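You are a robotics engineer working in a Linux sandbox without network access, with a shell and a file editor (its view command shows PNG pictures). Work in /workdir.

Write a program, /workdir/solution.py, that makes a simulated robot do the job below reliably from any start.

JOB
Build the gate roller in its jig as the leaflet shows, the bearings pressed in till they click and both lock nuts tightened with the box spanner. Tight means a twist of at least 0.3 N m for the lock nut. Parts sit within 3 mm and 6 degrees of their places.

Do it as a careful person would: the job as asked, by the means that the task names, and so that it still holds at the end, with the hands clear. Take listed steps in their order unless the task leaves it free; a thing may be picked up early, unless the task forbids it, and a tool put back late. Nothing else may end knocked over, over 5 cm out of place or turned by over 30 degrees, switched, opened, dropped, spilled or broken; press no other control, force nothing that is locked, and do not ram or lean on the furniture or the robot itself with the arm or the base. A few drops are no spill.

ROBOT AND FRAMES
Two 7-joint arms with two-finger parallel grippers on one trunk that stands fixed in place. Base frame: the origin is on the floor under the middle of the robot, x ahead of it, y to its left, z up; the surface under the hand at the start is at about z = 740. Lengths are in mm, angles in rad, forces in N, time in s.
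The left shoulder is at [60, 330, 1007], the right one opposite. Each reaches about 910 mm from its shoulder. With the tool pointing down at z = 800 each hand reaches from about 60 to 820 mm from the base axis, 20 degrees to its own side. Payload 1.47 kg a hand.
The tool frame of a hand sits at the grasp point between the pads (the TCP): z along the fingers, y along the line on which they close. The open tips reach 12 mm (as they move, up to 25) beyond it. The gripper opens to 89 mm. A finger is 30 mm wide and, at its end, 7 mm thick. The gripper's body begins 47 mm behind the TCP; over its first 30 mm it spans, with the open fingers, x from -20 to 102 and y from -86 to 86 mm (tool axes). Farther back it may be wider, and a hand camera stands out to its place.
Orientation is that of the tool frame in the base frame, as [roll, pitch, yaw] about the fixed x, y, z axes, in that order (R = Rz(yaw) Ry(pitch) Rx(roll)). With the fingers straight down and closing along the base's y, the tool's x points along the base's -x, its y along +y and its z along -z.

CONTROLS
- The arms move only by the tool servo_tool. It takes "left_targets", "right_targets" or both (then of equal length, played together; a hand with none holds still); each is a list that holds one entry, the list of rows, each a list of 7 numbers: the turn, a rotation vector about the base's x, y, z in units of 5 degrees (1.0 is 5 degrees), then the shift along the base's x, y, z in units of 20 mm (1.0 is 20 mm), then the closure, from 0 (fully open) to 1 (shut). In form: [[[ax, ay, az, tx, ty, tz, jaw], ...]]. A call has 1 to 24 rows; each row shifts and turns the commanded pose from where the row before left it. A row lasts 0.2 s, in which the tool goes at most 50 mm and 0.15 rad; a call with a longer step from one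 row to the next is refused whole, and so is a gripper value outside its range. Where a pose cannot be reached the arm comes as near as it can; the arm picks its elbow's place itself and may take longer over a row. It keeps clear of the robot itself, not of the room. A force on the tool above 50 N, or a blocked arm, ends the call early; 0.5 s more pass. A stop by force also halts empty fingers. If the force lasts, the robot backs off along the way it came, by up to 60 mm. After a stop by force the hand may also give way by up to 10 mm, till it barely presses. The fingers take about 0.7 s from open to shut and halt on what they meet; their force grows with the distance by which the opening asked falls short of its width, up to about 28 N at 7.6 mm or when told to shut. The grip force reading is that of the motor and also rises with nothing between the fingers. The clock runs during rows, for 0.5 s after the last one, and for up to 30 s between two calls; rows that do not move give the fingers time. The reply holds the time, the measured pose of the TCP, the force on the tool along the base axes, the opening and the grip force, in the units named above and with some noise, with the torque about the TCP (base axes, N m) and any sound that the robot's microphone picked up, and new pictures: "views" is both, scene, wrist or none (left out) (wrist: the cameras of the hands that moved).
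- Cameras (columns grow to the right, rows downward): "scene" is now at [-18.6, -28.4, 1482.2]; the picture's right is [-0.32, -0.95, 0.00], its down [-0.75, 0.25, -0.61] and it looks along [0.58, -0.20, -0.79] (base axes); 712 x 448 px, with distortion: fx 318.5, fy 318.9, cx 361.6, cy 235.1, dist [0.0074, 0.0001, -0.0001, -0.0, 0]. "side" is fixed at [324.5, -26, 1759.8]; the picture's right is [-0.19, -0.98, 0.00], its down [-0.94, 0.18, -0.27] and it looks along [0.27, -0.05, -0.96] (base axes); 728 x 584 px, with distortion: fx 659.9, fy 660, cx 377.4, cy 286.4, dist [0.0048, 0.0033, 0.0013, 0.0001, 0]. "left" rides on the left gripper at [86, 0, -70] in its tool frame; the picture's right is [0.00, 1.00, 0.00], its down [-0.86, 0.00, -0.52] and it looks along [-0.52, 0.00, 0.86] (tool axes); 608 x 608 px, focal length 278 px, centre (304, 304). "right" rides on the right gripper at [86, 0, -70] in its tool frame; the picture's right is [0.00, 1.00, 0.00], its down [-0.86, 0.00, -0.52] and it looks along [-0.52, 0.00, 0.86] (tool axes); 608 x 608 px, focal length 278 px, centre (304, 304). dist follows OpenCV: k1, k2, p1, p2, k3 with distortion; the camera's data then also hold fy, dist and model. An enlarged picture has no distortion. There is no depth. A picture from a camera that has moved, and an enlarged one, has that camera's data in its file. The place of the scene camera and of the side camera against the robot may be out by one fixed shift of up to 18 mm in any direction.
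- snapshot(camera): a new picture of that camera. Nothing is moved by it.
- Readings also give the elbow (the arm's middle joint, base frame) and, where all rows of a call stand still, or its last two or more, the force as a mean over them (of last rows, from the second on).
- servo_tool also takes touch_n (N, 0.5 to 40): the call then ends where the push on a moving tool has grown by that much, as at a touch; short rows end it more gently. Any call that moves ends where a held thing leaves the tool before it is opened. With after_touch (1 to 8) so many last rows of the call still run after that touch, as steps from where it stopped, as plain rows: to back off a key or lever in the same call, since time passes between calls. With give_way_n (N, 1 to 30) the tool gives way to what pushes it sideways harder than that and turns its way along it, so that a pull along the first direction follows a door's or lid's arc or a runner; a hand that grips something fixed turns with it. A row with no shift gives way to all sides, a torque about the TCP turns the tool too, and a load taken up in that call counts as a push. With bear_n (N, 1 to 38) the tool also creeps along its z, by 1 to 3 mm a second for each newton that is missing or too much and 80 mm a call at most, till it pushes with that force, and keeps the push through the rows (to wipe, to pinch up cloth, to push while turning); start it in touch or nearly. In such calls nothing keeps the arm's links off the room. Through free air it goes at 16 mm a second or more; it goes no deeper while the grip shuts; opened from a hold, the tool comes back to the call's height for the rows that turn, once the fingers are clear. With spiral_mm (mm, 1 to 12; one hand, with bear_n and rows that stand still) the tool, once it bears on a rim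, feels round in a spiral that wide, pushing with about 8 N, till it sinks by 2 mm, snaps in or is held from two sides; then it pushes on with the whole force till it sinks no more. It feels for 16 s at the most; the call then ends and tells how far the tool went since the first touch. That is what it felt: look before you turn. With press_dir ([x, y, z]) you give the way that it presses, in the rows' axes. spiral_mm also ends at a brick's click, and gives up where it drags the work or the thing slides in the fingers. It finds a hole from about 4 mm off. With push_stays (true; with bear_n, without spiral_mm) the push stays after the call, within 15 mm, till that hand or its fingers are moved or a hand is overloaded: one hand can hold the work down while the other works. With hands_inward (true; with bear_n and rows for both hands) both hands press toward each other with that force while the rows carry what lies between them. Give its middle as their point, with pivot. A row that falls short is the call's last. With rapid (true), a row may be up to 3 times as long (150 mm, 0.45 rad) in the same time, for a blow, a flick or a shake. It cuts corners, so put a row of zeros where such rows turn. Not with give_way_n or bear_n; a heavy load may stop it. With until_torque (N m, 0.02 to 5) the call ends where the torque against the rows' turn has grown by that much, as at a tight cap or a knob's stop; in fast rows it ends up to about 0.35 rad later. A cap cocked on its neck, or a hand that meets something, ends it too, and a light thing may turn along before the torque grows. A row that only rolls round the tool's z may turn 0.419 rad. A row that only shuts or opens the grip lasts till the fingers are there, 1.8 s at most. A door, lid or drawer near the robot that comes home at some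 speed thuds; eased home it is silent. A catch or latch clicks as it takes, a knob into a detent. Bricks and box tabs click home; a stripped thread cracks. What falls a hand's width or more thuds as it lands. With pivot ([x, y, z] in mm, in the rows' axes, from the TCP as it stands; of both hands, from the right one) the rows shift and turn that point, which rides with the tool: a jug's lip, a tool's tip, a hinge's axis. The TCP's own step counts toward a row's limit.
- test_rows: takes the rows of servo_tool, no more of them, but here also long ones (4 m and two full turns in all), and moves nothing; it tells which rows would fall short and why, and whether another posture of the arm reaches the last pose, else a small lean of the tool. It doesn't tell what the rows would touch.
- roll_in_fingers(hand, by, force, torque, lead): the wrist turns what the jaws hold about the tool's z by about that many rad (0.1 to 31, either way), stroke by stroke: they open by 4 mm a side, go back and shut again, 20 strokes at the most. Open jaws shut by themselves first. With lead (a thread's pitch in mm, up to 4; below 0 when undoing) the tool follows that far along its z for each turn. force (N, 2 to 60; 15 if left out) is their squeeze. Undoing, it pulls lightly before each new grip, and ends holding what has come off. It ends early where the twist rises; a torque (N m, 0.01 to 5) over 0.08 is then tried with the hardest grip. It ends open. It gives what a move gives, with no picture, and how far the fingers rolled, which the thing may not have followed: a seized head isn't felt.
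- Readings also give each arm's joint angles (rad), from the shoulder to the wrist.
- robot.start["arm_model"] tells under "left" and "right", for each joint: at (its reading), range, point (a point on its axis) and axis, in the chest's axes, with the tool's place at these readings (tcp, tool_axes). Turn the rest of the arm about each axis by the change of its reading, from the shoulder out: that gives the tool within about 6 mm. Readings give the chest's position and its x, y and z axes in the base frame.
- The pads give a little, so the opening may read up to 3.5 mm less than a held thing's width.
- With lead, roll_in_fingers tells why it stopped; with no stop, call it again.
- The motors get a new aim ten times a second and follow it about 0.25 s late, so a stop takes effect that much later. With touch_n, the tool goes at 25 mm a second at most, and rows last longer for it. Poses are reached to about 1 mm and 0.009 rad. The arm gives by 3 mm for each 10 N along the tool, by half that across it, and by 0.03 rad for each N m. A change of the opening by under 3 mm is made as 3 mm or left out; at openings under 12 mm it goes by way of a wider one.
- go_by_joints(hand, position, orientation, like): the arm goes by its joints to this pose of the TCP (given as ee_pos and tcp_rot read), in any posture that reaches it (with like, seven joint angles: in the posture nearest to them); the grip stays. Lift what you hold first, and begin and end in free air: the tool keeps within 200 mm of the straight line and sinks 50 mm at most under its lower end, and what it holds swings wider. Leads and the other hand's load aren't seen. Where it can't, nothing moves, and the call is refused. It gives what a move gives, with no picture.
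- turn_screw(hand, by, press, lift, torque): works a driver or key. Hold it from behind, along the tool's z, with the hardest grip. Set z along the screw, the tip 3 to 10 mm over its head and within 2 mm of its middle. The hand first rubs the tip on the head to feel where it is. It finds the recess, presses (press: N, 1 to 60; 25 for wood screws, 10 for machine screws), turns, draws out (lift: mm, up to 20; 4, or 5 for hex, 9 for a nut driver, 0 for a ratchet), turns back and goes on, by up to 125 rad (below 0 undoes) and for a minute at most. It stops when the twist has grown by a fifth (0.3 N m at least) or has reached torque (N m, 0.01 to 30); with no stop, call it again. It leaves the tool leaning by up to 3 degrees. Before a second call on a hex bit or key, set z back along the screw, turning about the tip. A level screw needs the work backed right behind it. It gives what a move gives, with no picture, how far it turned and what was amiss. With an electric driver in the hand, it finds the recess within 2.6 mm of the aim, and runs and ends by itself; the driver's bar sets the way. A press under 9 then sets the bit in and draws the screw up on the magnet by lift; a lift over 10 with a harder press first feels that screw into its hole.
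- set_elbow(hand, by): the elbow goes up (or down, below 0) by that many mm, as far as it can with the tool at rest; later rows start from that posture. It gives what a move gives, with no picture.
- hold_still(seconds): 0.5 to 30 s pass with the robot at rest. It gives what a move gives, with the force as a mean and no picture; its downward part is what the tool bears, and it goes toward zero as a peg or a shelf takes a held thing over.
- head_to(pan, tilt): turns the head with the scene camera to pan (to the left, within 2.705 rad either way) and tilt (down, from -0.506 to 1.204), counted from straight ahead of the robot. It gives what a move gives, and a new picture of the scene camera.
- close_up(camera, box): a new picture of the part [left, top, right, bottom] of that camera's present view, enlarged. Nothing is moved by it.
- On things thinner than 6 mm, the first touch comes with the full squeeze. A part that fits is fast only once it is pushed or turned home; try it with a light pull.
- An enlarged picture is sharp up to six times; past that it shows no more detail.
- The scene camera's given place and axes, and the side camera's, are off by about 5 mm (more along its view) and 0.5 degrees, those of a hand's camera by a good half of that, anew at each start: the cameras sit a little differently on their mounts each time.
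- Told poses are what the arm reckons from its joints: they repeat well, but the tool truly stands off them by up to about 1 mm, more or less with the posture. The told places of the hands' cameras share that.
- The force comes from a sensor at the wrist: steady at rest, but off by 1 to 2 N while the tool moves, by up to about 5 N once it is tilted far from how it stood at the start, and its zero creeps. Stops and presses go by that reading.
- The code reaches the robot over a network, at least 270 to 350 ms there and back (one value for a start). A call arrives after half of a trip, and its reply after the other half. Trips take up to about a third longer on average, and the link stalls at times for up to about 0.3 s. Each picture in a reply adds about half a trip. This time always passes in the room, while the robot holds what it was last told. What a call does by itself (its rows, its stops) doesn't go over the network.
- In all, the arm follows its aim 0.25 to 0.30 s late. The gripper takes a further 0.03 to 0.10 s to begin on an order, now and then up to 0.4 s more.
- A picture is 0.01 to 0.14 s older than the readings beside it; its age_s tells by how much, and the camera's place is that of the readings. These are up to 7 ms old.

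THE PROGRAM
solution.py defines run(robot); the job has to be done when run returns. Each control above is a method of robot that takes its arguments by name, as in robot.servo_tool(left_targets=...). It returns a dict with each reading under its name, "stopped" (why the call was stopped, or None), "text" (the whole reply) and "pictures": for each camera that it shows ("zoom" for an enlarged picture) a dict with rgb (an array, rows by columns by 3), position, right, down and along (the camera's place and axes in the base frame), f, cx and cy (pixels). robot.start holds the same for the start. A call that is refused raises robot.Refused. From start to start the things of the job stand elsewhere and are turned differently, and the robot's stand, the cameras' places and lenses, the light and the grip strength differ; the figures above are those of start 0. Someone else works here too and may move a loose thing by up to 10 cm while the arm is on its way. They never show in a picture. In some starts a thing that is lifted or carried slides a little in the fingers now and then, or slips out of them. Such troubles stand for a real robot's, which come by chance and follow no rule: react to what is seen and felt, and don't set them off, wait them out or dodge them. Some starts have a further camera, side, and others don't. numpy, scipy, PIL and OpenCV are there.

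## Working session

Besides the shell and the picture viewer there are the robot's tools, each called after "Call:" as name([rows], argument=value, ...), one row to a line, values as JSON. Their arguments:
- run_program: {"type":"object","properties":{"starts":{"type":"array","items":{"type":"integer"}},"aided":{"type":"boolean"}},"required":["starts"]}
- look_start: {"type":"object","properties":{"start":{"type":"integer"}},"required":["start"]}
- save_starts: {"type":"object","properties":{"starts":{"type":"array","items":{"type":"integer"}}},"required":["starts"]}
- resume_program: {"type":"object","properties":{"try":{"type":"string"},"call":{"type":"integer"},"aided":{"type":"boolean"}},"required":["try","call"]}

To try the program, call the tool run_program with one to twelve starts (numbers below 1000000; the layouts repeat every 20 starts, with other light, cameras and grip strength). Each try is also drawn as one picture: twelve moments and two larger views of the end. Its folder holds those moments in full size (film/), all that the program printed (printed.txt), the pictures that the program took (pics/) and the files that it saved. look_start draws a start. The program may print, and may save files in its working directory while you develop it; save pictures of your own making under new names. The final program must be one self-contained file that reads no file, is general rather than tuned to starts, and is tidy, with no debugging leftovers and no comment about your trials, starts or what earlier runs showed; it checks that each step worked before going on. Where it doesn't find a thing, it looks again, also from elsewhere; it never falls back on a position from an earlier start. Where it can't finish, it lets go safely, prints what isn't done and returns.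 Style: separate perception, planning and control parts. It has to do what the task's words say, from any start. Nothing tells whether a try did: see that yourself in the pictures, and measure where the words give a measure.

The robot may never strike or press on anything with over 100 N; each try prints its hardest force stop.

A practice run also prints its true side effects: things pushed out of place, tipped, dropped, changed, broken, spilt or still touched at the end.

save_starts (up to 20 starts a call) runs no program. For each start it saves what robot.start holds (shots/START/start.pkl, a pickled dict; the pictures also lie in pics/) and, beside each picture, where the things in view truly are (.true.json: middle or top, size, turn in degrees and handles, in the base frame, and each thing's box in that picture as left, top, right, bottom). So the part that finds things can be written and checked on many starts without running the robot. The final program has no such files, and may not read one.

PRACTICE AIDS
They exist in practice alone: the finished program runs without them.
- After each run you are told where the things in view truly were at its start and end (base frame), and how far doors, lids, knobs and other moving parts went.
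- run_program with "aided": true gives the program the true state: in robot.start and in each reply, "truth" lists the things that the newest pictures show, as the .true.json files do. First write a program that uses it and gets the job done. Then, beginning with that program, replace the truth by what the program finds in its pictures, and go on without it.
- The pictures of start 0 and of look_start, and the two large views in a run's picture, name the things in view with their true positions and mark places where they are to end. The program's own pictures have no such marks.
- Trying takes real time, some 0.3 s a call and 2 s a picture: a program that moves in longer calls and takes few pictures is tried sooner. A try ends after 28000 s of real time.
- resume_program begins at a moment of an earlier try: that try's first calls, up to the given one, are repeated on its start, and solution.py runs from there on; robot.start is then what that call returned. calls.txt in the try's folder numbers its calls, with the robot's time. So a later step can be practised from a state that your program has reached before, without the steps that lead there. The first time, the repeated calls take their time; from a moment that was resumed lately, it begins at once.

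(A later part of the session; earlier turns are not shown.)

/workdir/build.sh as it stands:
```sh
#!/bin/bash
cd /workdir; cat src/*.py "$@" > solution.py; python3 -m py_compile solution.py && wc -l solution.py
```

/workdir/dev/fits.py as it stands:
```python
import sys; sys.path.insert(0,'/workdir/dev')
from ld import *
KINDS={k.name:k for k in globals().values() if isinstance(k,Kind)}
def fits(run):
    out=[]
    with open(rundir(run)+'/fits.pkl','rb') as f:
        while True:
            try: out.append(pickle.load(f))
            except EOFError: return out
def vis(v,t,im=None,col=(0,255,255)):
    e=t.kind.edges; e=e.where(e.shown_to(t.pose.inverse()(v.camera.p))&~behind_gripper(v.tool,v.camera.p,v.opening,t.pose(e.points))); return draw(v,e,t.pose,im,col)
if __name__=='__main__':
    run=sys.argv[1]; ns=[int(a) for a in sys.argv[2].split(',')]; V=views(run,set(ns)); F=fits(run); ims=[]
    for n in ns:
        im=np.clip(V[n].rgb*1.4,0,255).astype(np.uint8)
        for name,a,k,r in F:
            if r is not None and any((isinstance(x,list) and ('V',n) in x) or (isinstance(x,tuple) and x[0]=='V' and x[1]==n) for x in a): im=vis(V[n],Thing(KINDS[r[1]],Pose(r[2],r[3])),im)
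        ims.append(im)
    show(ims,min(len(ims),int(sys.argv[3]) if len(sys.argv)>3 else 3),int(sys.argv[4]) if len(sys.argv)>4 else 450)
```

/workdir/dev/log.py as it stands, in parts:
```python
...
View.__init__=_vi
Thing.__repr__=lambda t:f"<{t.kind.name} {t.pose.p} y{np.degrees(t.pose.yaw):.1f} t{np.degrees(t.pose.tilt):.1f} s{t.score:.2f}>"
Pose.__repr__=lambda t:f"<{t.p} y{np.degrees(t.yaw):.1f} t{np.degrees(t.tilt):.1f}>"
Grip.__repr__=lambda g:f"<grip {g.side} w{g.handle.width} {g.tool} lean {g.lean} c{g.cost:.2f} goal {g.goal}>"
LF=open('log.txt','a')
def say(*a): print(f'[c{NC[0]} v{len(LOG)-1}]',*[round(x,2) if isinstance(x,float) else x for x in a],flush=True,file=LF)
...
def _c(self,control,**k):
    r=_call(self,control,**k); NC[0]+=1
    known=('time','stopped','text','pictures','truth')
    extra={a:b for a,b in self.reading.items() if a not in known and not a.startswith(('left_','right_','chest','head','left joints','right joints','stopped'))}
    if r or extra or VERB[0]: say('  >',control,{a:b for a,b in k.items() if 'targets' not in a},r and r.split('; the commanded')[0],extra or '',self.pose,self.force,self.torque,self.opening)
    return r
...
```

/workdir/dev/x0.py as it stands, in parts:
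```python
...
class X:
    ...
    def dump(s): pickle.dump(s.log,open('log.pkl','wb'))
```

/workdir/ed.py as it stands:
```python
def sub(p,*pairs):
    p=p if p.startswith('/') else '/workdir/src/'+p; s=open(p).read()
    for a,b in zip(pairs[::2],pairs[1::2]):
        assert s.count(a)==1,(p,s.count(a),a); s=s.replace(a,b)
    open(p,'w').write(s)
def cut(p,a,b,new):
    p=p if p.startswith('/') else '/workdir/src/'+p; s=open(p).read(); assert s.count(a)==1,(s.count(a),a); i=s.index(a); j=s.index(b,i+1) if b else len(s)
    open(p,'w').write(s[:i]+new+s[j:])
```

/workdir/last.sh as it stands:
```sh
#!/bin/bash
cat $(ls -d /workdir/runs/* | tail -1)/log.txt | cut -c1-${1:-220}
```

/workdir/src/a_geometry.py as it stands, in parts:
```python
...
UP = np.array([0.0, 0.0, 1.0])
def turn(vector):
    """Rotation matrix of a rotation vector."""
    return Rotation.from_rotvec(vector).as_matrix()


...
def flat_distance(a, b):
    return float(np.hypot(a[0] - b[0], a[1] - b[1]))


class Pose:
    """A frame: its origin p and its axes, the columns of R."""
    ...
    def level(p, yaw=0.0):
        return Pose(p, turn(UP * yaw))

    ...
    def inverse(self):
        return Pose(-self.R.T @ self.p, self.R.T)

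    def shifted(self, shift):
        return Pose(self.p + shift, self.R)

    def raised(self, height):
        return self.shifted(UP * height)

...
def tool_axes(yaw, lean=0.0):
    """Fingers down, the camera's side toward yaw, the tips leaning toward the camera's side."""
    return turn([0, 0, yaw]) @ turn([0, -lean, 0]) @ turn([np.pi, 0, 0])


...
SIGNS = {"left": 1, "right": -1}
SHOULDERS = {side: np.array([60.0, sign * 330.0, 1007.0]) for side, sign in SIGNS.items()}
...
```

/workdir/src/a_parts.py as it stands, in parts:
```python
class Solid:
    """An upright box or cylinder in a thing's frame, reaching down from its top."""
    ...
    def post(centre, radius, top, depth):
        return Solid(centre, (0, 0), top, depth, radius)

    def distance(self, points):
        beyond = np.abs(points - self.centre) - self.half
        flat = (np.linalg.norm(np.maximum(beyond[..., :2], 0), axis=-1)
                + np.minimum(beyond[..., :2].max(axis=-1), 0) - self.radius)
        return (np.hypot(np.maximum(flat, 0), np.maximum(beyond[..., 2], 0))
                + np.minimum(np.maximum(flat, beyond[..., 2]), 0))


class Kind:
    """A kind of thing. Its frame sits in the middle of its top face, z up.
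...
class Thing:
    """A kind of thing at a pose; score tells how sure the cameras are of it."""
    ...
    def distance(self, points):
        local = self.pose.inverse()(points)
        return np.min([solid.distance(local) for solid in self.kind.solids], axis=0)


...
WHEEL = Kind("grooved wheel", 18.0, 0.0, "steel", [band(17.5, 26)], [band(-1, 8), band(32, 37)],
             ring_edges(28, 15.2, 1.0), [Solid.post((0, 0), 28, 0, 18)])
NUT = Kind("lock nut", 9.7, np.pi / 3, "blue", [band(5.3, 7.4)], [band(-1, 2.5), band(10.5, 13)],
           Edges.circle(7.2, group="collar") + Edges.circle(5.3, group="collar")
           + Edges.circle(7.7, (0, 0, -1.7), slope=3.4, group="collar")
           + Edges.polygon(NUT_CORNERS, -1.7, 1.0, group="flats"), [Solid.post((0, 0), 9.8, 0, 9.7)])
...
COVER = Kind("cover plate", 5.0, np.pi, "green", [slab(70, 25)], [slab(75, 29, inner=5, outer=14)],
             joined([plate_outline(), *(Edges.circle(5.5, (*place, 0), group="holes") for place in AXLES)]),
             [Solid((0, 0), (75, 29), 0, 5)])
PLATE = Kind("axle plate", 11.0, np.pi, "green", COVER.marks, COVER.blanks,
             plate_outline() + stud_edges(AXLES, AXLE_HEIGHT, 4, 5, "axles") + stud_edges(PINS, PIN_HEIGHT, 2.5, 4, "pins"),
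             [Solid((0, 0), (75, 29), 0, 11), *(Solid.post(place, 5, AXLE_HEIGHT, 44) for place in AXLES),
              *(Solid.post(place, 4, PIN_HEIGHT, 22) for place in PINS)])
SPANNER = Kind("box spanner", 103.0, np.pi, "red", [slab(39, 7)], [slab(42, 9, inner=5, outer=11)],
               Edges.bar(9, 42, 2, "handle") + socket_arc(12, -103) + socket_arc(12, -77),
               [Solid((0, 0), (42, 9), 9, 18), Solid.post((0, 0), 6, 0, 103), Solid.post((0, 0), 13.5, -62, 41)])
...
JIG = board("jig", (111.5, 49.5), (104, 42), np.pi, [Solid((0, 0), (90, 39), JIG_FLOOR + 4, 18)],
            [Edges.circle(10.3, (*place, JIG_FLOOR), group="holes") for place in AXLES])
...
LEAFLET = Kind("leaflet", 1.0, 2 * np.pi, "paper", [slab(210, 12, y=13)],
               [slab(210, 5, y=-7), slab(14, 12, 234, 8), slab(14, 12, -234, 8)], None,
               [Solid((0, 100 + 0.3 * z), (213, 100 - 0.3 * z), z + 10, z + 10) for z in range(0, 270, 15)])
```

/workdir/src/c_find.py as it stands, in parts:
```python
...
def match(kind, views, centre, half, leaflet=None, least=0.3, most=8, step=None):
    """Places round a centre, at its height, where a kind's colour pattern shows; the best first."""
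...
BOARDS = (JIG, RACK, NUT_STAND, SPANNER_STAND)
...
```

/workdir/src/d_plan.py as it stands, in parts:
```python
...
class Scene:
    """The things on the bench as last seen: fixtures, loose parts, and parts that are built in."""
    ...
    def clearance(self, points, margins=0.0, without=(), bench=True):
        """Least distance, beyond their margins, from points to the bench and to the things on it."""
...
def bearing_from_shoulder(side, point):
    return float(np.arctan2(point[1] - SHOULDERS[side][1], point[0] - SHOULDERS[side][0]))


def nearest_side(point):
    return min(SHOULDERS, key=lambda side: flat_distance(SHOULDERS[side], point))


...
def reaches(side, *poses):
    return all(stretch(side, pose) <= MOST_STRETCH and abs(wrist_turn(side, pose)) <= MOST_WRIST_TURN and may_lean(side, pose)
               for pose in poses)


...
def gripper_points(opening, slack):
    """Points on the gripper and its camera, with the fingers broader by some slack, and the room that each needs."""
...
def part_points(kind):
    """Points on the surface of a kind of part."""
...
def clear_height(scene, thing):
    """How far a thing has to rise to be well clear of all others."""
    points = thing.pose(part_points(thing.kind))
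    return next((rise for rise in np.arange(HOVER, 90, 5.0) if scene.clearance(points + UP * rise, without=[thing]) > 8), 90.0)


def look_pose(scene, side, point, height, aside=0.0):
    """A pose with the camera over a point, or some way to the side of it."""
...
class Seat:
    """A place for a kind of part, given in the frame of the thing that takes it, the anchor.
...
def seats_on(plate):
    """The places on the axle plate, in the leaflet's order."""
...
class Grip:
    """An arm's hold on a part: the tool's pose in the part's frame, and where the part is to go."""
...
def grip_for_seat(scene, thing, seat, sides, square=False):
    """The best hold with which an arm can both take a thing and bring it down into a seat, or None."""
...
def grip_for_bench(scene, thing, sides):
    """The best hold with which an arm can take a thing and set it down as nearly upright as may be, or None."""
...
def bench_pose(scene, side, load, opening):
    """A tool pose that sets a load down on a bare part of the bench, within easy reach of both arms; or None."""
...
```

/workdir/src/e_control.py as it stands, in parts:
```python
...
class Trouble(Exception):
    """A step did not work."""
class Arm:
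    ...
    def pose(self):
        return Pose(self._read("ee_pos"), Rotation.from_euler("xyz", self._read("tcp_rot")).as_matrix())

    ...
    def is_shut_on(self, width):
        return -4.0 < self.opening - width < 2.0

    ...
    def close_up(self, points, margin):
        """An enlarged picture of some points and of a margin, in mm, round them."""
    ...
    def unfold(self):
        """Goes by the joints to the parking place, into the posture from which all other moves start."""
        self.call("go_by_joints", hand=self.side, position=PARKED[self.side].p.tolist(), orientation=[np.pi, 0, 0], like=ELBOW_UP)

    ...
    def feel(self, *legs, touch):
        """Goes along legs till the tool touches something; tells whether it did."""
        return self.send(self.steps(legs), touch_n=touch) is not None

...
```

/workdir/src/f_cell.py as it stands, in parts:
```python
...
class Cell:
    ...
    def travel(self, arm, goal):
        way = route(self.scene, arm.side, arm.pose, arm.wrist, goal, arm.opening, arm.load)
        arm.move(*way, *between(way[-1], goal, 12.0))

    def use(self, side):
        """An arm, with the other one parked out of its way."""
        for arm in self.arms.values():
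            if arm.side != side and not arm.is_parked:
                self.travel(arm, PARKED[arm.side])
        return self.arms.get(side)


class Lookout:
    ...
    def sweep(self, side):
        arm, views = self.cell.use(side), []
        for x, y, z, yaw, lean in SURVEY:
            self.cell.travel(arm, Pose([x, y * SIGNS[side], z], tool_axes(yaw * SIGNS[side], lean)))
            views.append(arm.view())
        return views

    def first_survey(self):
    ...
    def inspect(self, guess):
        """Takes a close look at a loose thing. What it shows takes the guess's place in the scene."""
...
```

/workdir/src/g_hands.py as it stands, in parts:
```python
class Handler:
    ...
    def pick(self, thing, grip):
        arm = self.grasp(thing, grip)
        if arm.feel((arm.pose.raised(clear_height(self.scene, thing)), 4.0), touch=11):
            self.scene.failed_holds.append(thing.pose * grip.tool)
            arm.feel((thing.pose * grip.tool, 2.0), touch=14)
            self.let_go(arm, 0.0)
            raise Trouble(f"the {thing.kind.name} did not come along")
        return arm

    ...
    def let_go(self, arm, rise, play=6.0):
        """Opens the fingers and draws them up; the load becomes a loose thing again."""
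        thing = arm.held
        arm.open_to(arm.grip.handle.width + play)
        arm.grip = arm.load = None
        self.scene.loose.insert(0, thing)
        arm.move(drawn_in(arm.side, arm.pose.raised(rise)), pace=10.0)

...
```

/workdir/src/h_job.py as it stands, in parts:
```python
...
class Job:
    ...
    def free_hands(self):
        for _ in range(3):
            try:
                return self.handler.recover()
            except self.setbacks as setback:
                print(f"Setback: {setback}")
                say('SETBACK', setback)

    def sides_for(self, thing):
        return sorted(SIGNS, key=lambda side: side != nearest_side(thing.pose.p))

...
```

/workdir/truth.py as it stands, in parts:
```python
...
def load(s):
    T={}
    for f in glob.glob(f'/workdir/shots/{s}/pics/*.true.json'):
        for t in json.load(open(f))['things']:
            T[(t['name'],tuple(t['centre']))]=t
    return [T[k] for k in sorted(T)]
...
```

```bash
cd /workdir && sed -n 3,22p runs/017_start204/log.txt | cut -c1-110; cat > dev/p1.py <<'EOF'
import sys; sys.path.insert(0,'/workdir/dev')
from fits import *
import re,time
Thing.__repr__=lambda t:f"<{t.kind.name} {t.pose.p} y{np.degrees(t.pose.yaw):.1f} t{np.degrees(t.pose.tilt):.1f} s{t.score:.2f}>"
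Pose.__repr__=lambda t:f"<{t.p} y{np.degrees(t.yaw):.1f} t{np.degrees(t.tilt):.1f}>"
Grip.__repr__=lambda g:f"<grip {g.side} w{g.handle.width} {g.tool} lean {g.lean} c{g.cost:.2f} goal {g.goal}>"
def state(path):
    d=pickle.load(open(path,'rb')); T=lambda t:t and Thing(KINDS[t[0]],Pose(t[1],t[2]),t[3]); s=Scene()
    s.fixtures={KINDS[t[0]]:T(t) for t in d['f']}; s.loose=[T(t) for t in d['l']]; s.built=[T(t) for t in d['b']]; return s
def from_log(run):
    s=Scene()
    for l in open(run+'/log.txt'):
        m=re.match(r'\[c\d+ v13\] <([a-z ]+) \[(.*)\] y(\S+)',l)
        if m:
            t=Thing(KINDS[m[1]],Pose.level([float(x) for x in m[2].split()],np.radians(float(m[3]))))
            if t.kind in BOARDS+(LEAFLET,): s.fixtures[t.kind]=t
            else: s.loose.append(t)
    return s
def last(run,kind):
    r=[f[3] for f in fits(run) if f[0]=='measure' and f[3] and f[3][1]==kind.name][-1]; return Thing(kind,Pose(r[2],r[3]))
def swap(s,t):
    s.loose=[o for o in s.loose if not(o.kind is t.kind and flat_distance(o.pose.p,t.pose.p)<20)]+[t]
def trial(s,t):
    t0=time.time(); g=grip_for_bench(s,t,sorted(SIGNS,key=lambda x:x!=nearest_side(t.pose.p))); t1=time.time()
    if g is None: print(t,None,round(t1-t0,1)); return
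    s.loose.remove(t); h=bench_pose(s,g.side,Thing(t.kind,g.tool.inverse()),g.handle.width)
    print(t,g,'take',t.pose*g.tool,'put',h,'->',h and h*g.tool.inverse(),h and (h*g.tool.inverse()).R[2,2].round(2),round(t1-t0,1),round(time.time()-t1,1))
if __name__=='__main__':
    r='/workdir/runs/017_start203'; s=state(r+'/state_11.pkl'); t=last(r,NUT); swap(s,t)
    t0=time.time(); print(grip_for_seat(s,t,seats_on(s.built[0])[-1],['right','left'],True),time.time()-t0); trial(s,t)
    r='/workdir/runs/017_start204'; s=from_log(r); t=last(r,PLATE); swap(s,t)
    t0=time.time(); print(grip_for_seat(s,t,Seat(PLATE,s.fixtures[JIG],Pose([0,0,19]),8,2*np.pi),['right','left']),time.time()-t0); trial(s,t)
EOF
python3 dev/p1.py
```

```text
[c31 v13] <leaflet [811.   3. 741.] y-93.6 t0.0 s0.71>
[c31 v13] <jig [580.16  -0.46 751.88] y-90.0 t0.0 s0.46>
[c31 v13] <plate rack [663.75 239.15 751.71] y-90.0 t0.0 s0.48>
[c31 v13] <nut stand [ 720.21 -225.63  751.64] y90.0 t0.0 s0.64>
[c31 v13] <spanner stand [549.1  388.8  751.73] y-179.9 t0.0 s0.33>
[c31 v13] <box spanner [550.66 390.02 856.  ] y0.0 t0.0 s1.00>
[c31 v13] <axle plate [712. 240. 760.] y90.8 t0.0 s0.98>
[c31 v13] <axle plate [736. -21. 760.] y58.8 t0.0 s0.91>
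[c31 v13] <ball bearing [ 763.2 -134.4  749. ] y0.0 t0.0 s0.96>
[c31 v13] <ball bearing [ 619.2 -301.6  749. ] y0.0 t0.0 s0.90>
[c31 v13] <grooved wheel [440.64 -56.   758.  ] y0.0 t0.0 s0.93>
[c31 v13] <grooved wheel [700.48  10.08 758.  ] y0.0 t0.0 s0.81>
[c31 v13] <stem block [454.6  84.6 767. ] y130.9 t0.0 s0.91>
[c31 v13] <lock nut [ 717.6 -218.4  764. ] y0.0 t0.0 s0.87>
[c31 v13] <lock nut [ 720.8 -251.2  764. ] y0.0 t0.0 s0.78>
[c31 v13] <brass spacer [ 733.6 -332.8  749. ] y0.0 t0.0 s0.93>
[c31 v13] <brass spacer [ 525.6 -274.4  749. ] y0.0 t0.0 s0.84>
[c31 v13] <brass spacer [ 664.8 -151.2  749. ] y0.0 t0.0 s0.76>
[c31 v13] <brass spacer [ 424. -140.  749.] y0.0 t0.0 s0.59>
[c35 v15] <jig [580.26  -0.57 751.99] y-90.0 t0.0 s0.70>
None 0.07303571701049805
<lock nut [ 773.73 -231.4   764.37] y0.9 t26.7 s1.00> <grip right w17 <[ -5.77 -10.    14.7 ] y60.0 t17.2> lean 0.3 c3.45 goal None> take <[ 769.01 -233.87  782.29] y62.5 t12.5> put <[392.3   41.4  768.22] y48.2 t17.2> -> <[400.    50.   753.52] y-11.8 t0.0> 1.0 2.4 0.3
None 1.391313076019287
<axle plate [740.49 -20.01 755.25] y57.7 t22.1 s1.00> <grip right w8 <[-0.   15.47 32.93] y-90.0 t40.1> lean 0.7 c6.05 goal None> take <[738.88 -18.95 791.58] y-32.2 t18.0> put <[393.05 213.65 783.93] y58.5 t40.1> -> <[401.13 226.84 751.  ] y148.5 t0.0> 1.0 0.5 0.3
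```

Call:
run_program(starts=[200,201,203,204,207,213])

```text
start 200: the program crashed; ended at 2513 s after 1058 calls; force stops 0; side effects: none; picture: runs/018_start200/film.png
truly, at the start (base frame, mm): axle plate middle [522.0, 20.0, 780.0], turned -40.0 degrees; stem block middle [546.0, 145.0, 754.0], turned -76.0 degrees; cover plate middle [725.0, 240.0, 766.0], turned -91.0 degrees; grooved wheel middle [537.0, -4.0, 749.0], turned 123.0 degrees; brass spacer middle [679.0, -312.0, 744.0], turned -115.0 degrees; brass spacer middle [592.0, -400.0, 744.0], turned 17.0 degrees; grooved wheel middle [738.0, -101.0, 749.0], turned -93.0 degrees; brass spacer middle [826.0, -99.0, 744.0], turned -172.0 degrees; brass spacer middle [629.0, -191.0, 744.0], turned -102.0 degrees; ball bearing middle [487.0, -314.0, 744.0], turned 168.0 degrees; lock nut middle [764.0, -215.0, 760.0], turned -95.0 degrees; ball bearing middle [536.0, -194.0, 744.0], turned 123.0 degrees; lock nut middle [770.0, -250.0, 764.0], turned -90.0 degrees; box spanner middle [600.0, 390.0, 808.0], turned 0.0 degrees
truly, at the end (base frame, mm): axle plate middle [630.0, 0.0, 787.0], turned -90.0 degrees; stem block middle [612.0, 0.0, 785.0], turned -90.0 degrees; cover plate middle [630.0, 0.0, 801.0], turned -90.0 degrees; grooved wheel middle [643.0, -45.0, 780.0], turned 168.0 degrees; brass spacer middle [644.0, 45.0, 793.0], turned -83.0 degrees; brass spacer middle [644.0, 45.0, 775.0], turned 54.0 degrees; grooved wheel middle [644.0, 45.0, 780.0], turned -75.0 degrees; brass spacer middle [643.0, -45.0, 775.0], turned -159.0 degrees; brass spacer middle [644.0, -45.0, 793.0], turned -83.0 degrees; ball bearing middle [643.0, -45.0, 784.0], turned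 -162.0 degrees; lock nut middle [644.0, 45.0, 808.0], turned -10.0 degrees; ball bearing middle [644.0, 45.0, 784.0], turned 133.0 degrees; lock nut middle [643.0, -45.0, 807.0], turned -116.0 degrees; box spanner middle [415.0, 251.0, 751.0], turned -6.0 degrees
Setback: the brass spacer is no longer where it was
Setback: the left arm was stopped: stopped in row 8 (left hand): the held thing left the tool; the commanded pose is now the measured one
Setback: the cover plate did not come along
Setback: the left arm was stopped: stopped in row 11 (left hand): the held thing left the tool; the commanded pose is now the measured one
Setback: no box spanner is to be found
Setback: no box spanner is to be found
Setback: no box spanner is to be found
Setback: no box spanner is to be found
Setback: no box spanner is to be found
Setback: no box spanner is to be found
Setback: no box spanner is to be found
Setback: no box spanner is to be found
Setback: no box spanner is to be found
Setback: no box spanner is to be found
Traceback (most recent call last):
  File "solution.py", line 1810, in run
    Job(robot).do()
    ~~~~~~~~~~~~~^^
  File "solution.py", line 1798, in do
    self.finish(seats[-2:], parts[-2:])
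    ~~~~~~~~~~~^^^^^^^^^^^^^^^^^^^^^^^^
  File "solution.py", line 1804, in finish
    self.persist(self.put_spanner_back, Seat(SPANNER, stand, Pose([0, 0, SPANNER.height]), PEG_HEIGHT, np.pi, SPANNER_STAND.edges))
    ~~~~~~~~~~~~^^^^^^^^^^^^^^^^^^^^^^^^^^^^^^^^^^^^^^^^^^^^^^^^^^^^^^^^^^^^^^^^^^^^^^^^^^^^^^^^^^^^^^^^^^^^^^^^^^^^^^^^^^^^^^^^^^^
  File "solution.py", line 1589, in persist
    raise Trouble("it did not work in several attempts")
<run_path>.Trouble: it did not work in several attempts

start 201: the program crashed; ended at 2037 s after 821 calls; force stops 0; side effects: none; picture: runs/018_start201/film.png
truly, at the start (base frame, mm): axle plate middle [662.0, 48.0, 770.0], turned -97.0 degrees; stem block middle [483.0, 407.0, 754.0], turned 21.0 degrees; cover plate middle [706.0, 337.0, 766.0], turned -90.0 degrees; grooved wheel middle [789.0, -211.0, 749.0], turned 112.0 degrees; brass spacer middle [486.0, 210.0, 744.0], turned -4.0 degrees; brass spacer middle [540.0, -86.0, 744.0], turned 148.0 degrees; grooved wheel middle [760.0, 108.0, 749.0], turned 152.0 degrees; brass spacer middle [367.0, 88.0, 744.0], turned -174.0 degrees; brass spacer middle [613.0, -232.0, 744.0], turned -51.0 degrees; ball bearing middle [425.0, -81.0, 744.0], turned 14.0 degrees; lock nut middle [732.0, -117.0, 756.0], turned -95.0 degrees; ball bearing middle [536.0, -257.0, 744.0], turned 142.0 degrees; lock nut middle [720.0, -150.0, 764.0], turned -90.0 degrees; box spanner middle [550.0, 490.0, 808.0], turned 0.0 degrees
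truly, at the end (base frame, mm): axle plate middle [580.0, 100.0, 787.0], turned -90.0 degrees; stem block middle [562.0, 100.0, 785.0], turned -90.0 degrees; cover plate middle [580.0, 100.0, 801.0], turned -90.0 degrees; grooved wheel middle [595.0, 145.0, 780.0], turned 143.0 degrees; brass spacer middle [594.0, 145.0, 793.0], turned 178.0 degrees; grooved wheel middle [594.0, 55.0, 780.0], turned 167.0 degrees; brass spacer middle [594.0, 55.0, 775.0], turned -158.0 degrees; brass spacer middle [595.0, 145.0, 775.0], turned -23.0 degrees; ball bearing middle [594.0, 55.0, 784.0], turned 14.0 degrees; lock nut middle [594.0, 55.0, 810.0], turned -60.0 degrees; ball bearing middle [595.0, 145.0, 784.0], turned 176.0 degrees; lock nut middle [594.0, 145.0, 810.0], turned -54.0 degrees; box spanner middle [670.0, 256.0, 758.0], turned 41.0 degrees
Setback: the left arm was stopped: stopped in row 15 (left hand): the held thing left the tool; the commanded pose is now the measured one
Setback: no box spanner is to be found
Setback: no box spanner is to be found
Setback: no box spanner is to be found
Setback: no box spanner is to be found
Setback: no box spanner is to be found
Setback: no box spanner is to be found
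Setback: no box spanner is to be found
Setback: no box spanner is to be found
Setback: no box spanner is to be found
Setback: no box spanner is to be found
Setback: no box spanner is to be found
Traceback (most recent call last):
  File "solution.py", line 1810, in run
    Job(robot).do()
    ~~~~~~~~~~~~~^^
  File "solution.py", line 1798, in do
    self.finish(seats[-2:], parts[-2:])
    ~~~~~~~~~~~^^^^^^^^^^^^^^^^^^^^^^^^
  File "solution.py", line 1802, in finish
    self.persist(self.tighten, seat, nut)
    ~~~~~~~~~~~~^^^^^^^^^^^^^^^^^^^^^^^^^
  File "solution.py", line 1589, in persist
    raise Trouble("it did not work in several attempts")
<run_path>.Trouble: it did not work in several attempts

start 203: the program ran to its end; ended at 1744 s after 678 calls; force stops 0; side effects: none; picture: runs/018_start203/film.png
truly, at the start (base frame, mm): axle plate middle [545.0, -21.0, 766.0], turned 89.0 degrees; stem block middle [557.0, 193.0, 754.0], turned -164.0 degrees; cover plate middle [743.0, 242.0, 766.0], turned -92.0 degrees; grooved wheel middle [790.0, 1.0, 749.0], turned -65.0 degrees; brass spacer middle [633.0, -317.0, 744.0], turned -155.0 degrees; brass spacer middle [456.0, -58.0, 744.0], turned -86.0 degrees; grooved wheel middle [875.0, -276.0, 749.0], turned -173.0 degrees; brass spacer middle [489.0, -87.0, 744.0], turned -145.0 degrees; brass spacer middle [704.0, -250.0, 744.0], turned -10.0 degrees; ball bearing middle [582.0, -485.0, 744.0], turned 50.0 degrees; lock nut middle [770.0, -200.0, 764.0], turned -92.0 degrees; ball bearing middle [458.0, -333.0, 744.0], turned -104.0 degrees; lock nut middle [774.0, -234.0, 760.0], turned -88.0 degrees; box spanner middle [600.0, 390.0, 808.0], turned 0.0 degrees
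truly, at the end (base frame, mm): axle plate middle [630.0, 1.0, 787.0], turned -90.0 degrees; stem block middle [611.0, 1.0, 785.0], turned -90.0 degrees; cover plate middle [630.0, 1.0, 801.0], turned -90.0 degrees; grooved wheel middle [644.0, 46.0, 780.0], turned -82.0 degrees; brass spacer middle [643.0, -44.0, 793.0], turned -126.0 degrees; brass spacer middle [644.0, 46.0, 793.0], turned -85.0 degrees; grooved wheel middle [644.0, -44.0, 780.0], turned -128.0 degrees; brass spacer middle [644.0, 46.0, 775.0], turned -145.0 degrees; brass spacer middle [644.0, -44.0, 775.0], turned 20.0 degrees; ball bearing middle [644.0, 46.0, 784.0], turned 95.0 degrees; lock nut middle [644.0, 46.0, 808.0], turned 0.0 degrees; ball bearing middle [644.0, -44.0, 784.0], turned -74.0 degrees; lock nut middle [643.0, -44.0, 807.0], turned -172.0 degrees; box spanner middle [600.0, 390.0, 808.0], turned 0.0 degrees
Setback: the stem block is no longer where it was
Done.

start 204: the program ran to its end; ended at 1584 s after 619 calls; force stops 0; side effects: none; picture: runs/018_start204/film.png
truly, at the start (base frame, mm): axle plate middle [746.0, -23.0, 771.0], turned 58.0 degrees; stem block middle [445.0, 73.0, 754.0], turned -49.0 degrees; cover plate middle [711.0, 240.0, 766.0], turned -90.0 degrees; grooved wheel middle [703.0, 8.0, 749.0], turned 16.0 degrees; brass spacer middle [665.0, -151.0, 744.0], turned 36.0 degrees; brass spacer middle [422.0, -139.0, 744.0], turned -2.0 degrees; grooved wheel middle [441.0, -55.0, 749.0], turned -90.0 degrees; brass spacer middle [733.0, -333.0, 744.0], turned 171.0 degrees; brass spacer middle [525.0, -274.0, 744.0], turned 72.0 degrees; ball bearing middle [619.0, -301.0, 744.0], turned -15.0 degrees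; lock nut middle [718.0, -217.0, 756.0], turned -87.0 degrees; ball bearing middle [763.0, -133.0, 744.0], turned -135.0 degrees; lock nut middle [720.0, -250.0, 764.0], turned -90.0 degrees; box spanner middle [550.0, 390.0, 808.0], turned 0.0 degrees
truly, at the end (base frame, mm): axle plate middle [580.0, 0.0, 787.0], turned -91.0 degrees; stem block middle [562.0, -1.0, 785.0], turned -90.0 degrees; cover plate middle [580.0, -1.0, 801.0], turned -90.0 degrees; grooved wheel middle [594.0, -46.0, 780.0], turned 14.0 degrees; brass spacer middle [594.0, 44.0, 793.0], turned 52.0 degrees; brass spacer middle [593.0, -46.0, 793.0], turned -2.0 degrees; grooved wheel middle [595.0, 45.0, 780.0], turned -91.0 degrees; brass spacer middle [594.0, 44.0, 775.0], turned -160.0 degrees; brass spacer middle [594.0, -46.0, 775.0], turned 98.0 degrees; ball bearing middle [594.0, -46.0, 784.0], turned 14.0 degrees; lock nut middle [594.0, 44.0, 808.0], turned -138.0 degrees; ball bearing middle [595.0, 45.0, 784.0], turned -164.0 degrees; lock nut middle [594.0, -46.0, 807.0], turned -125.0 degrees; box spanner middle [549.0, 390.0, 808.0], turned 0.0 degrees
Done.

start 207: the program ran to its end; ended at 1452 s after 587 calls; force stops 0; side effects: none; picture: runs/018_start207/film.png
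truly, at the start (base frame, mm): axle plate middle [545.0, 248.0, 776.0], turned -19.0 degrees; stem block middle [466.0, 56.0, 754.0], turned 91.0 degrees; cover plate middle [700.0, 188.0, 766.0], turned -93.0 degrees; grooved wheel middle [397.0, -32.0, 749.0], turned -107.0 degrees; brass spacer middle [537.0, -206.0, 744.0], turned -156.0 degrees; brass spacer middle [741.0, -120.0, 744.0], turned 158.0 degrees; grooved wheel middle [686.0, -50.0, 749.0], turned -106.0 degrees; brass spacer middle [419.0, -352.0, 744.0], turned -103.0 degrees; brass spacer middle [471.0, -328.0, 744.0], turned -140.0 degrees; ball bearing middle [563.0, -479.0, 744.0], turned 88.0 degrees; lock nut middle [720.0, -250.0, 764.0], turned -90.0 degrees; ball bearing middle [775.0, -425.0, 744.0], turned -133.0 degrees; lock nut middle [720.0, -300.0, 764.0], turned -90.0 degrees; box spanner middle [550.0, 340.0, 808.0], turned 0.0 degrees
truly, at the end (base frame, mm): axle plate middle [580.0, -50.0, 787.0], turned -91.0 degrees; stem block middle [562.0, -50.0, 785.0], turned -90.0 degrees; cover plate middle [580.0, -50.0, 801.0], turned -90.0 degrees; grooved wheel middle [594.0, -5.0, 780.0], turned -123.0 degrees; brass spacer middle [593.0, -94.0, 775.0], turned -139.0 degrees; brass spacer middle [594.0, -5.0, 775.0], turned 174.0 degrees; grooved wheel middle [594.0, -95.0, 780.0], turned -92.0 degrees; brass spacer middle [594.0, -5.0, 793.0], turned -83.0 degrees; brass spacer middle [594.0, -94.0, 793.0], turned -111.0 degrees; ball bearing middle [594.0, -5.0, 784.0], turned 134.0 degrees; lock nut middle [594.0, -5.0, 808.0], turned -62.0 degrees; ball bearing middle [594.0, -95.0, 784.0], turned -101.0 degrees; lock nut middle [594.0, -95.0, 807.0], turned -114.0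 degrees; box spanner middle [549.0, 341.0, 808.0], turned 0.0 degrees
Done.

start 213: the program ran to its end; ended at 1685 s after 669 calls; force stops 0; side effects: none; picture: runs/018_start213/film.png
truly, at the start (base frame, mm): axle plate middle [487.0, 227.0, 766.0], turned -94.0 degrees; stem block middle [850.0, 106.0, 754.0], turned -13.0 degrees; cover plate middle [761.0, 190.0, 766.0], turned -90.0 degrees; grooved wheel middle [759.0, -33.0, 749.0], turned -30.0 degrees; brass spacer middle [792.0, -112.0, 744.0], turned 154.0 degrees; brass spacer middle [649.0, -307.0, 744.0], turned 51.0 degrees; grooved wheel middle [718.0, -506.0, 749.0], turned 39.0 degrees; brass spacer middle [602.0, -289.0, 744.0], turned 103.0 degrees; brass spacer middle [478.0, 8.0, 744.0], turned -120.0 degrees; ball bearing middle [710.0, -188.0, 744.0], turned 121.0 degrees; lock nut middle [770.0, -250.0, 764.0], turned -90.0 degrees; ball bearing middle [380.0, -140.0, 744.0], turned 72.0 degrees; lock nut middle [769.0, -286.0, 760.0], turned -89.0 degrees; box spanner middle [600.0, 340.0, 808.0], turned 0.0 degrees
truly, at the end (base frame, mm): axle plate middle [630.0, -51.0, 787.0], turned -90.0 degrees; stem block middle [612.0, -51.0, 785.0], turned -90.0 degrees; cover plate middle [630.0, -51.0, 801.0], turned -90.0 degrees; grooved wheel middle [644.0, -96.0, 780.0], turned 0.0 degrees; brass spacer middle [644.0, -6.0, 775.0], turned 169.0 degrees; brass spacer middle [644.0, -96.0, 793.0], turned 66.0 degrees; grooved wheel middle [644.0, -6.0, 780.0], turned 83.0 degrees; brass spacer middle [644.0, -6.0, 793.0], turned 133.0 degrees; brass spacer middle [644.0, -96.0, 775.0], turned -149.0 degrees; ball bearing middle [644.0, -6.0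, 784.0], turned 136.0 degrees; lock nut middle [643.0, -96.0, 807.0], turned -142.0 degrees; ball bearing middle [644.0, -96.0, 784.0], turned 61.0 degrees; lock nut middle [644.0, -6.0, 808.0], turned -121.0 degrees; box spanner middle [599.0, 340.0, 808.0], turned 0.0 degrees
Setback: the axle plate did not come along
Done.
```

```bash
cd /workdir && cp -r src src_v18; for s in 200 201; do echo == $s; grep -n -B6 -A3 "left the tool" runs/018_start$s/log.txt | grep -v SETBACK | cut -c1-230; done; echo; grep -B4 "did not come" runs/018_start2{00,13}/log.txt -h | cut -c1-260; grep -h "press touch\|pressed\|tap" runs/018_*/log.txt | cut -c1-150
```

```text
== 200
200-[c385 v94] inspect <axle plate [727. 240. 760.] y89.1 t0.0 s0.98> <cover plate [725.32 240.51 767.91] y-90.7 t1.1 s0.53>
201-[c385 v94] height None
202-[c385 v94] <grip left w58 <[ 0.    0.   12.25] y0.0 t0.0> lean 0.0 c0.30 goal <[631.08  -0.55 803.03] y-90.2 t0.0>>
203-[c388 v95] hover 0.55 [-0.05 -0.28  0.  ]
204-[c391 v95] down [ 0.4  -0.36  0.24]
205-[c392 v95] shut 58.0 [-0.2  0.2  3.1]
206:[c394 v95]   > servo_tool {} stopped in row 8 (left hand): the held thing left the tool  <[654.6 145.9 847.1] y-90.3 t0.4> [ 0.3  0.3 -0.1] [-0.04  0.04 -0.01] 0.0
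208-[c399 v97] inspect <cover plate [654.06 146.21 745.  ] y-90.7 t0.7 s1.00> None
209-[c403 v99] round [<axle plate [690.06 191.21 760.  ] y87.3 t0.0 s0.97>]
210-[c407 v101] inspect <axle plate [690.06 191.21 760.  ] y87.3 t0.0 s0.97> <cover plate [689.28 186.67 763.17] y-91.0 t12.6 s0.63>
211-[c407 v101] height None
212-[c407 v101] <grip left w58 <[-2.93  0.   11.95] y0.0 t11.5> lean 0.2 c0.85 goal <[631.08  -0.55 803.03] y-90.2 t0.0>>
213-[c410 v102] hover 0.52 [-0.2  -0.28 -0.  ]
214-[c411 v102] down [ 0.83 -0.14  0.03]
215-[c412 v102] shut 58.0 [ 0.9 -0.4 -0.1]
216:[c413 v102]   > servo_tool {'touch_n': 11} stopped in row 7 (left hand): the held thing left the tool  <[690.  187.  800.5] y-90.4 t2.0> [0.2 0.3 0.1] [-0.02  0.03 -0.01] 0.0
217-[c414 v102]   > servo_tool {'touch_n': 14} stopped in row 12 (left hand): the force on the tool changed by as much as was asked  <[690.7 186.6 790.7] y-90.3 t1.7> [0.6 0.4 0.5] [-0.06  0.07  0.  ] 0.0
219-[c421 v104] inspect <cover plate [689.92 186.98 778.16] y-90.7 t12.6 s1.00> <cover plate [699.94 184.12 762.71] y-98.7 t12.7 s0.67>
--
368-[c722 v151] set [0.13 0.17 1.83]
369-[c729 v153] inspect <box spanner [400.13  50.17 844.83] y-131.7 t0.0 s1.00> <box spanner [400.38  50.59 843.78] y48.4 t0.2 s0.71>
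370-[c733 v155] inspect <box spanner [400.38  50.59 843.78] y48.4 t0.2 s0.71> <box spanner [400.36  50.66 843.88] y48.2 t0.2 s0.66>
371-[c736 v156] hover 0.5 [-0.2  -0.58  0.  ]
372-[c737 v156] down [ 0.45  0.33 -0.68]
373-[c738 v156] shut 17.7 [0.5 0.3 0.3]
374:[c740 v156]   > servo_tool {} stopped in row 11 (left hand): the held thing left the tool  <[462.6 213.6 876.9] y25.1 t0.2> [0.2 0.2 0.3] [-0.02  0.01 -0.01] 0.0
376-[c745 v158] inspect <box spanner [462.07 213.45 843.  ] y25.2 t0.2 s1.00> None
377-[c749 v160] round [<stem block [411.67 213.45 767.  ] y0.0 t0.0 s0.68>]
378-[c778 v174] everywhere [<stem block [413.2 210.6 767. ] y0.0 t0.0 s0.68>]
== 201
220-[c460 v100] height 3.04
221-[c461 v100] STATE 12
222-[c465 v102] inspect <box spanner [552.37 489.67 856.  ] y0.0 t0.0 s1.00> <box spanner [549.69 490.16 855.63] y-0.0 t0.0 s0.64>
223-[c468 v103] hover 0.57 [-0.15  0.04  0.  ]
224-[c469 v103] down [-0.43 -0.1  -0.23]
225-[c470 v103] shut 17.6 [ 0.1  0.5 -1. ]
226:[c472 v103]   > servo_tool {} stopped in row 15 (left hand): the held thing left the tool  <[605.  232.4 892. ] y81.3 t0.3> [ 0.1  0.5 -1.3] [-0.06  0.   -0.02] 0.0
228-[c477 v105] inspect <box spanner [604.96 232.78 843.  ] y81.2 t0.3 s1.00> None
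229-[c481 v107] round [<stem block [642.76 288.58 767.  ] y123.2 t0.0 s0.63>]
230-[c510 v121] everywhere [<stem block [641.8 289.8 767. ] y123.2 t0.0 s0.62>, <stem block [ 967.6 -595.8  767. ] y89.8 t0.0 s0.62>]

[c411 v102] down [ 0.83 -0.14  0.03]
[c412 v102] shut 58.0 [ 0.9 -0.4 -0.1]
[c413 v102]   > servo_tool {'touch_n': 11} stopped in row 7 (left hand): the held thing left the tool  <[690.  187.  800.5] y-90.4 t2.0> [0.2 0.3 0.1] [-0.02  0.03 -0.01] 0.0
[c414 v102]   > servo_tool {'touch_n': 14} stopped in row 12 (left hand): the force on the tool changed by as much as was asked  <[690.7 186.6 790.7] y-90.3 t1.7> [0.6 0.4 0.5] [-0.06  0.07  0.  ] 0.0
[c416 v102] SETBACK the cover plate did not come along
--
[c48 v20] down [-0.01  0.33  0.49]
[c49 v20] shut 8.1 [1.  0.6 0.2]
[c50 v20]   > servo_tool {'touch_n': 11} stopped in row 7 (left hand): the held thing left the tool  <[482.7 227.4 805.3] y-3.6 t9.4> [ 0.2  1.  -0.1] [-0.16  0.05 -0.03] 0.0
[c51 v20]   > servo_tool {'touch_n': 14} stopped in row 10 (left hand): the force on the tool changed by as much as was asked  <[482.5 227.5 795.6] y-3.5 t9.7> [-0.9  1.1  1.2] [-0.14  0.06 -0.03] 0.0
[c53 v20] SETBACK the axle plate did not come along
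[c242 v68] press touch [0.41 0.45 0.03] 13.6
[c248 v68] pressed True [-3.7  1.5 19.9] [ -3.85   1.75 -18.  ] [ 0.21  0.35 -1.07]
[c275 v73] press touch [-0.15  0.31  1.03] 13.3
[c281 v73] pressed True [-3.7 -3.4 20.2] [ -3.9   -2.12 -18.  ] [-0.35  0.51 -0.07]
[c190 v49] press touch [0.11 0.03 0.75] 13.2
[c197 v49] pressed True [-4.1  2.  26.4] [ -5.9    2.12 -21.  ] [-0.19  0.33 -0.35]
[c231 v54] press touch [ 0.51 -0.12  0.85] 13.2
[c240 v54] pressed True [-2.4  1.7 27.1] [ -7.12   4.   -24.  ] [ 0.41 -0.02 -0.35]
[c185 v49] press touch [ 0.47 -0.44  1.56] 13.1
[c196 v49] pressed True [-3.6  0.8 30.7] [ -7.4    4.23 -28.5 ] [ 0.17 -0.04  0.26]
[c230 v54] press touch [-0.04  0.08 -0.24] 13.1
[c236 v54] pressed True [-4.7 -2.1 20.5] [ -4.38  -1.4  -18.  ] [-0.64 -0.12 -1.14]
[c214 v52] press touch [ 0.23 -0.88  0.49] 12.5
[c218 v52] pressed True [-3.4  2.1 14.7] [ -1.45   0.68 -12.  ] [ 0.53 -0.58 -0.61]
[c247 v57] press touch [ 0.82 -0.65  1.39] 13.1
[c252 v57] pressed True [-3.9 -2.7 19.1] [ -2.65  -1.47 -15.  ] [ 0.72 -0.65  0.19]
[c190 v49] press touch [-0.25 -0.21  0.93] 13.3
[c203 v49] pressed True [-2.4 -2.  33.9] [ -8.18  -5.95 -30.  ] [-0.65 -0.61 -0.17]
[c235 v54] press touch [0.3  0.35 7.03] 13.3
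[c237 v54] tap [ 0.49 -0.6   5.03] [0.4 0.3 0.2]
[c239 v54] tap [0.02 0.09 0.83] [0.  0.  0.7]
[c241 v54] press touch [0.4  0.35 0.93] 13.3
[c246 v54] pressed True [-3.4 -1.5 18.9] [ -3.    -1.38 -15.  ] [ 0.    0.65 -0.17]
[c210 v52] press touch [ 0.28 -0.16  1.37] 13.2
[c219 v52] pressed True [-3.  -1.3 26.5] [ -6.2   -4.35 -25.5 ] [ 0.08 -0.76  0.47]
[c249 v57] press touch [0.06 0.4  1.57] 13.2
[c256 v57] pressed True [-4.4 -1.9 23.8] [ -5.4   -2.17 -21.  ] [-0.24  0.3   0.47]
```

```bash
cd /workdir && cat > /tmp/e.py <<'EOF'
import sys; sys.path.insert(0,'/workdir')
from ed import *
sub('g_hands.py','''        if arm.feel((arm.pose.raised(clear_height(self.scene, thing)), 4.0), touch=11):
''','''        was_stopped = arm.feel((arm.pose.raised(clear_height(self.scene, thing)), 4.0), touch=11)
        if not arm.is_shut_on(grip.handle.width):
            raise Trouble(f"the {thing.kind.name} has slipped")
        if was_stopped:
''')
EOF
python3 /tmp/e.py; python3 -c "
import json,glob
f=sorted(glob.glob('shots/4/pics/*.true.json'))[0]; print(json.load(open(f))['things'][0])"
cat > dev/d1.py <<'EOF'

# dataset: parts let go in odd attitudes, then looked at
def run(robot):
    job=Job(robot); cell,scene,look,H=job.cell,job.scene,job.lookout,job.handler
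    rng=np.random.default_rng(int(abs(robot.start['left_ee_pos'][0])*1000+robot.start['pictures']['scene']['f']*1000))
    cell.unfold(); look.first_survey()
    def truths(cams=('scene',)):
        T={}
        for c in cams:
            try:
                for t in robot.snapshot(camera=c).get('truth',[]):
                    if t['name'] in KINDS: T[(t['name'],tuple(np.round(np.array(t['centre'])/6)))]=t
            except robot.Refused: pass
        return list(T.values())
    def stand_in(t):
        k=KINDS[t['name']]; c=np.array(t['centre'],float); r=min(max(t['size'])/2,60)
        kk=Kind(k.name,1,0,'none',[],[],None,[Solid.post((0,0),r,0,60)]); return Thing(kk,Pose([c[0],c[1],2*c[2]-740+3]))
    todo=[t for t in scene.loose]; rng.shuffle(todo); todo.sort(key=lambda t:t.kind not in (PLATE,))
    for g in todo:
        try:
            if g not in scene.loose: continue
            t=look.inspect(g)
            if t is None: continue
            grip=grip_for_bench(scene,t,job.sides_for(t))
            if grip is None: continue
            arm=H.pick(t,grip)
            part=arm.load.pose(part_points(t.kind)); hand=np.vstack([gripper_points(round(grip.opening+10),0.0)[0],part])
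            for _ in range(300):
                lean={SPANNER:rng.uniform(.2,.5),COVER:rng.uniform(0,.5),PLATE:rng.choice([.2,1.2]),WHEEL:rng.uniform(1.0,1.24)}.get(t.kind,rng.uniform(.85,1.24))
                spot=np.array([rng.uniform(440,740),rng.uniform(-330,330),740.])
                if rng.random()<(.8 if t.kind in (COVER,PLATE) and lean<1 else .12): spot[:2]=scene.fixtures[JIG].pose.p[:2]+rng.uniform(-1,1,2)*[55,100]
                if min(o.distance(spot+UP*8) for o in scene.loose)<min(t.kind.size,70)+15: continue
                pose=Pose(R=tool_axes(bearing_from_shoulder(arm.side,spot)+rng.uniform(-.7,.7),lean)); pose=pose.shifted(spot-[*pose(part).mean(axis=0)[:2],pose(hand)[:,2].min()])
                while scene.clearance(pose(hand))<10: pose=pose.raised(4)
                if pose(part)[:,2].min()<800 and reaches(arm.side,pose,pose.raised(60)) and flat_distance(spot,SHOULDERS[arm.side])>480: break
            cell.travel(arm,pose); say('drop',arm.held,lean)
            H.let_go(arm,50,25); scene.loose.pop(0)
            cell.use(None)
            known=[o for o in scene.loose if o.kind.edges is not None]
            scene.loose=known+[stand_in(x) for x in truths() if not any(o.kind.marks is KINDS[x['name']].marks and flat_distance(o.pose.p,x['centre'])<18 for o in known)]
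        except (Trouble,robot.Refused) as e:
            say('SETBACK',e); job.free_hands()
    TAG[0]='survey'; T={}
    snap=robot.snapshot
    def keep(**k):
        r=snap(**k)
        for t in r.get('truth',[]):
            if t['name'] in KINDS and not any(o['name']==t['name'] and np.linalg.norm(np.subtract(o['centre'],t['centre']))<5 for o in T.values()): T[len(T)]=t
        return r
    robot.snapshot=keep
    for side in SIGNS: look.sweep(side)
    cell.use(None); truths(('scene','side')); robot.snapshot=snap
    scene.loose=[stand_in(t) for t in T.values()]
    pickle.dump(dict(T=T,f=[(t.kind.name,t.pose.p,t.pose.R) for t in scene.fixtures.values()]),open('odd.pkl','wb'))
    for i,t in T.items():
        k=KINDS[t['name']]; c=np.array(t['centre'],float)+[*rng.normal(0,3,2),0]; TAG[0]=i
        if c[2]<735: continue
        try:
            arm=cell.use(nearest_side(c)); big=k in (PLATE,COVER,SPANNER)
            for back,aside in ((0,-65),(75,0),(0,65)):
                pose=look_pose(scene,arm.side,c+turn(UP*bearing_from_shoulder(arm.side,c))@[-back,0,0],210 if big else 170,aside)
                if pose is not None: cell.travel(arm,pose); arm.close_up(c,max(t['size'])/2+22)
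        except (Trouble,robot.Refused) as e: say('SETBACK',e)
EOF
./build.sh dev/log.py dev/d1.py
```

```text
{'name': 'axle plate', 'centre': [746.0, -23.0, 771.0], 'size': [150.0, 58.0, 55.0], 'yaw': 58.0, 'tilt': 22, 'foot_top_z': [734.0, 807.0], 'box': [200, 356, 286, 412]}
1931 solution.py
```

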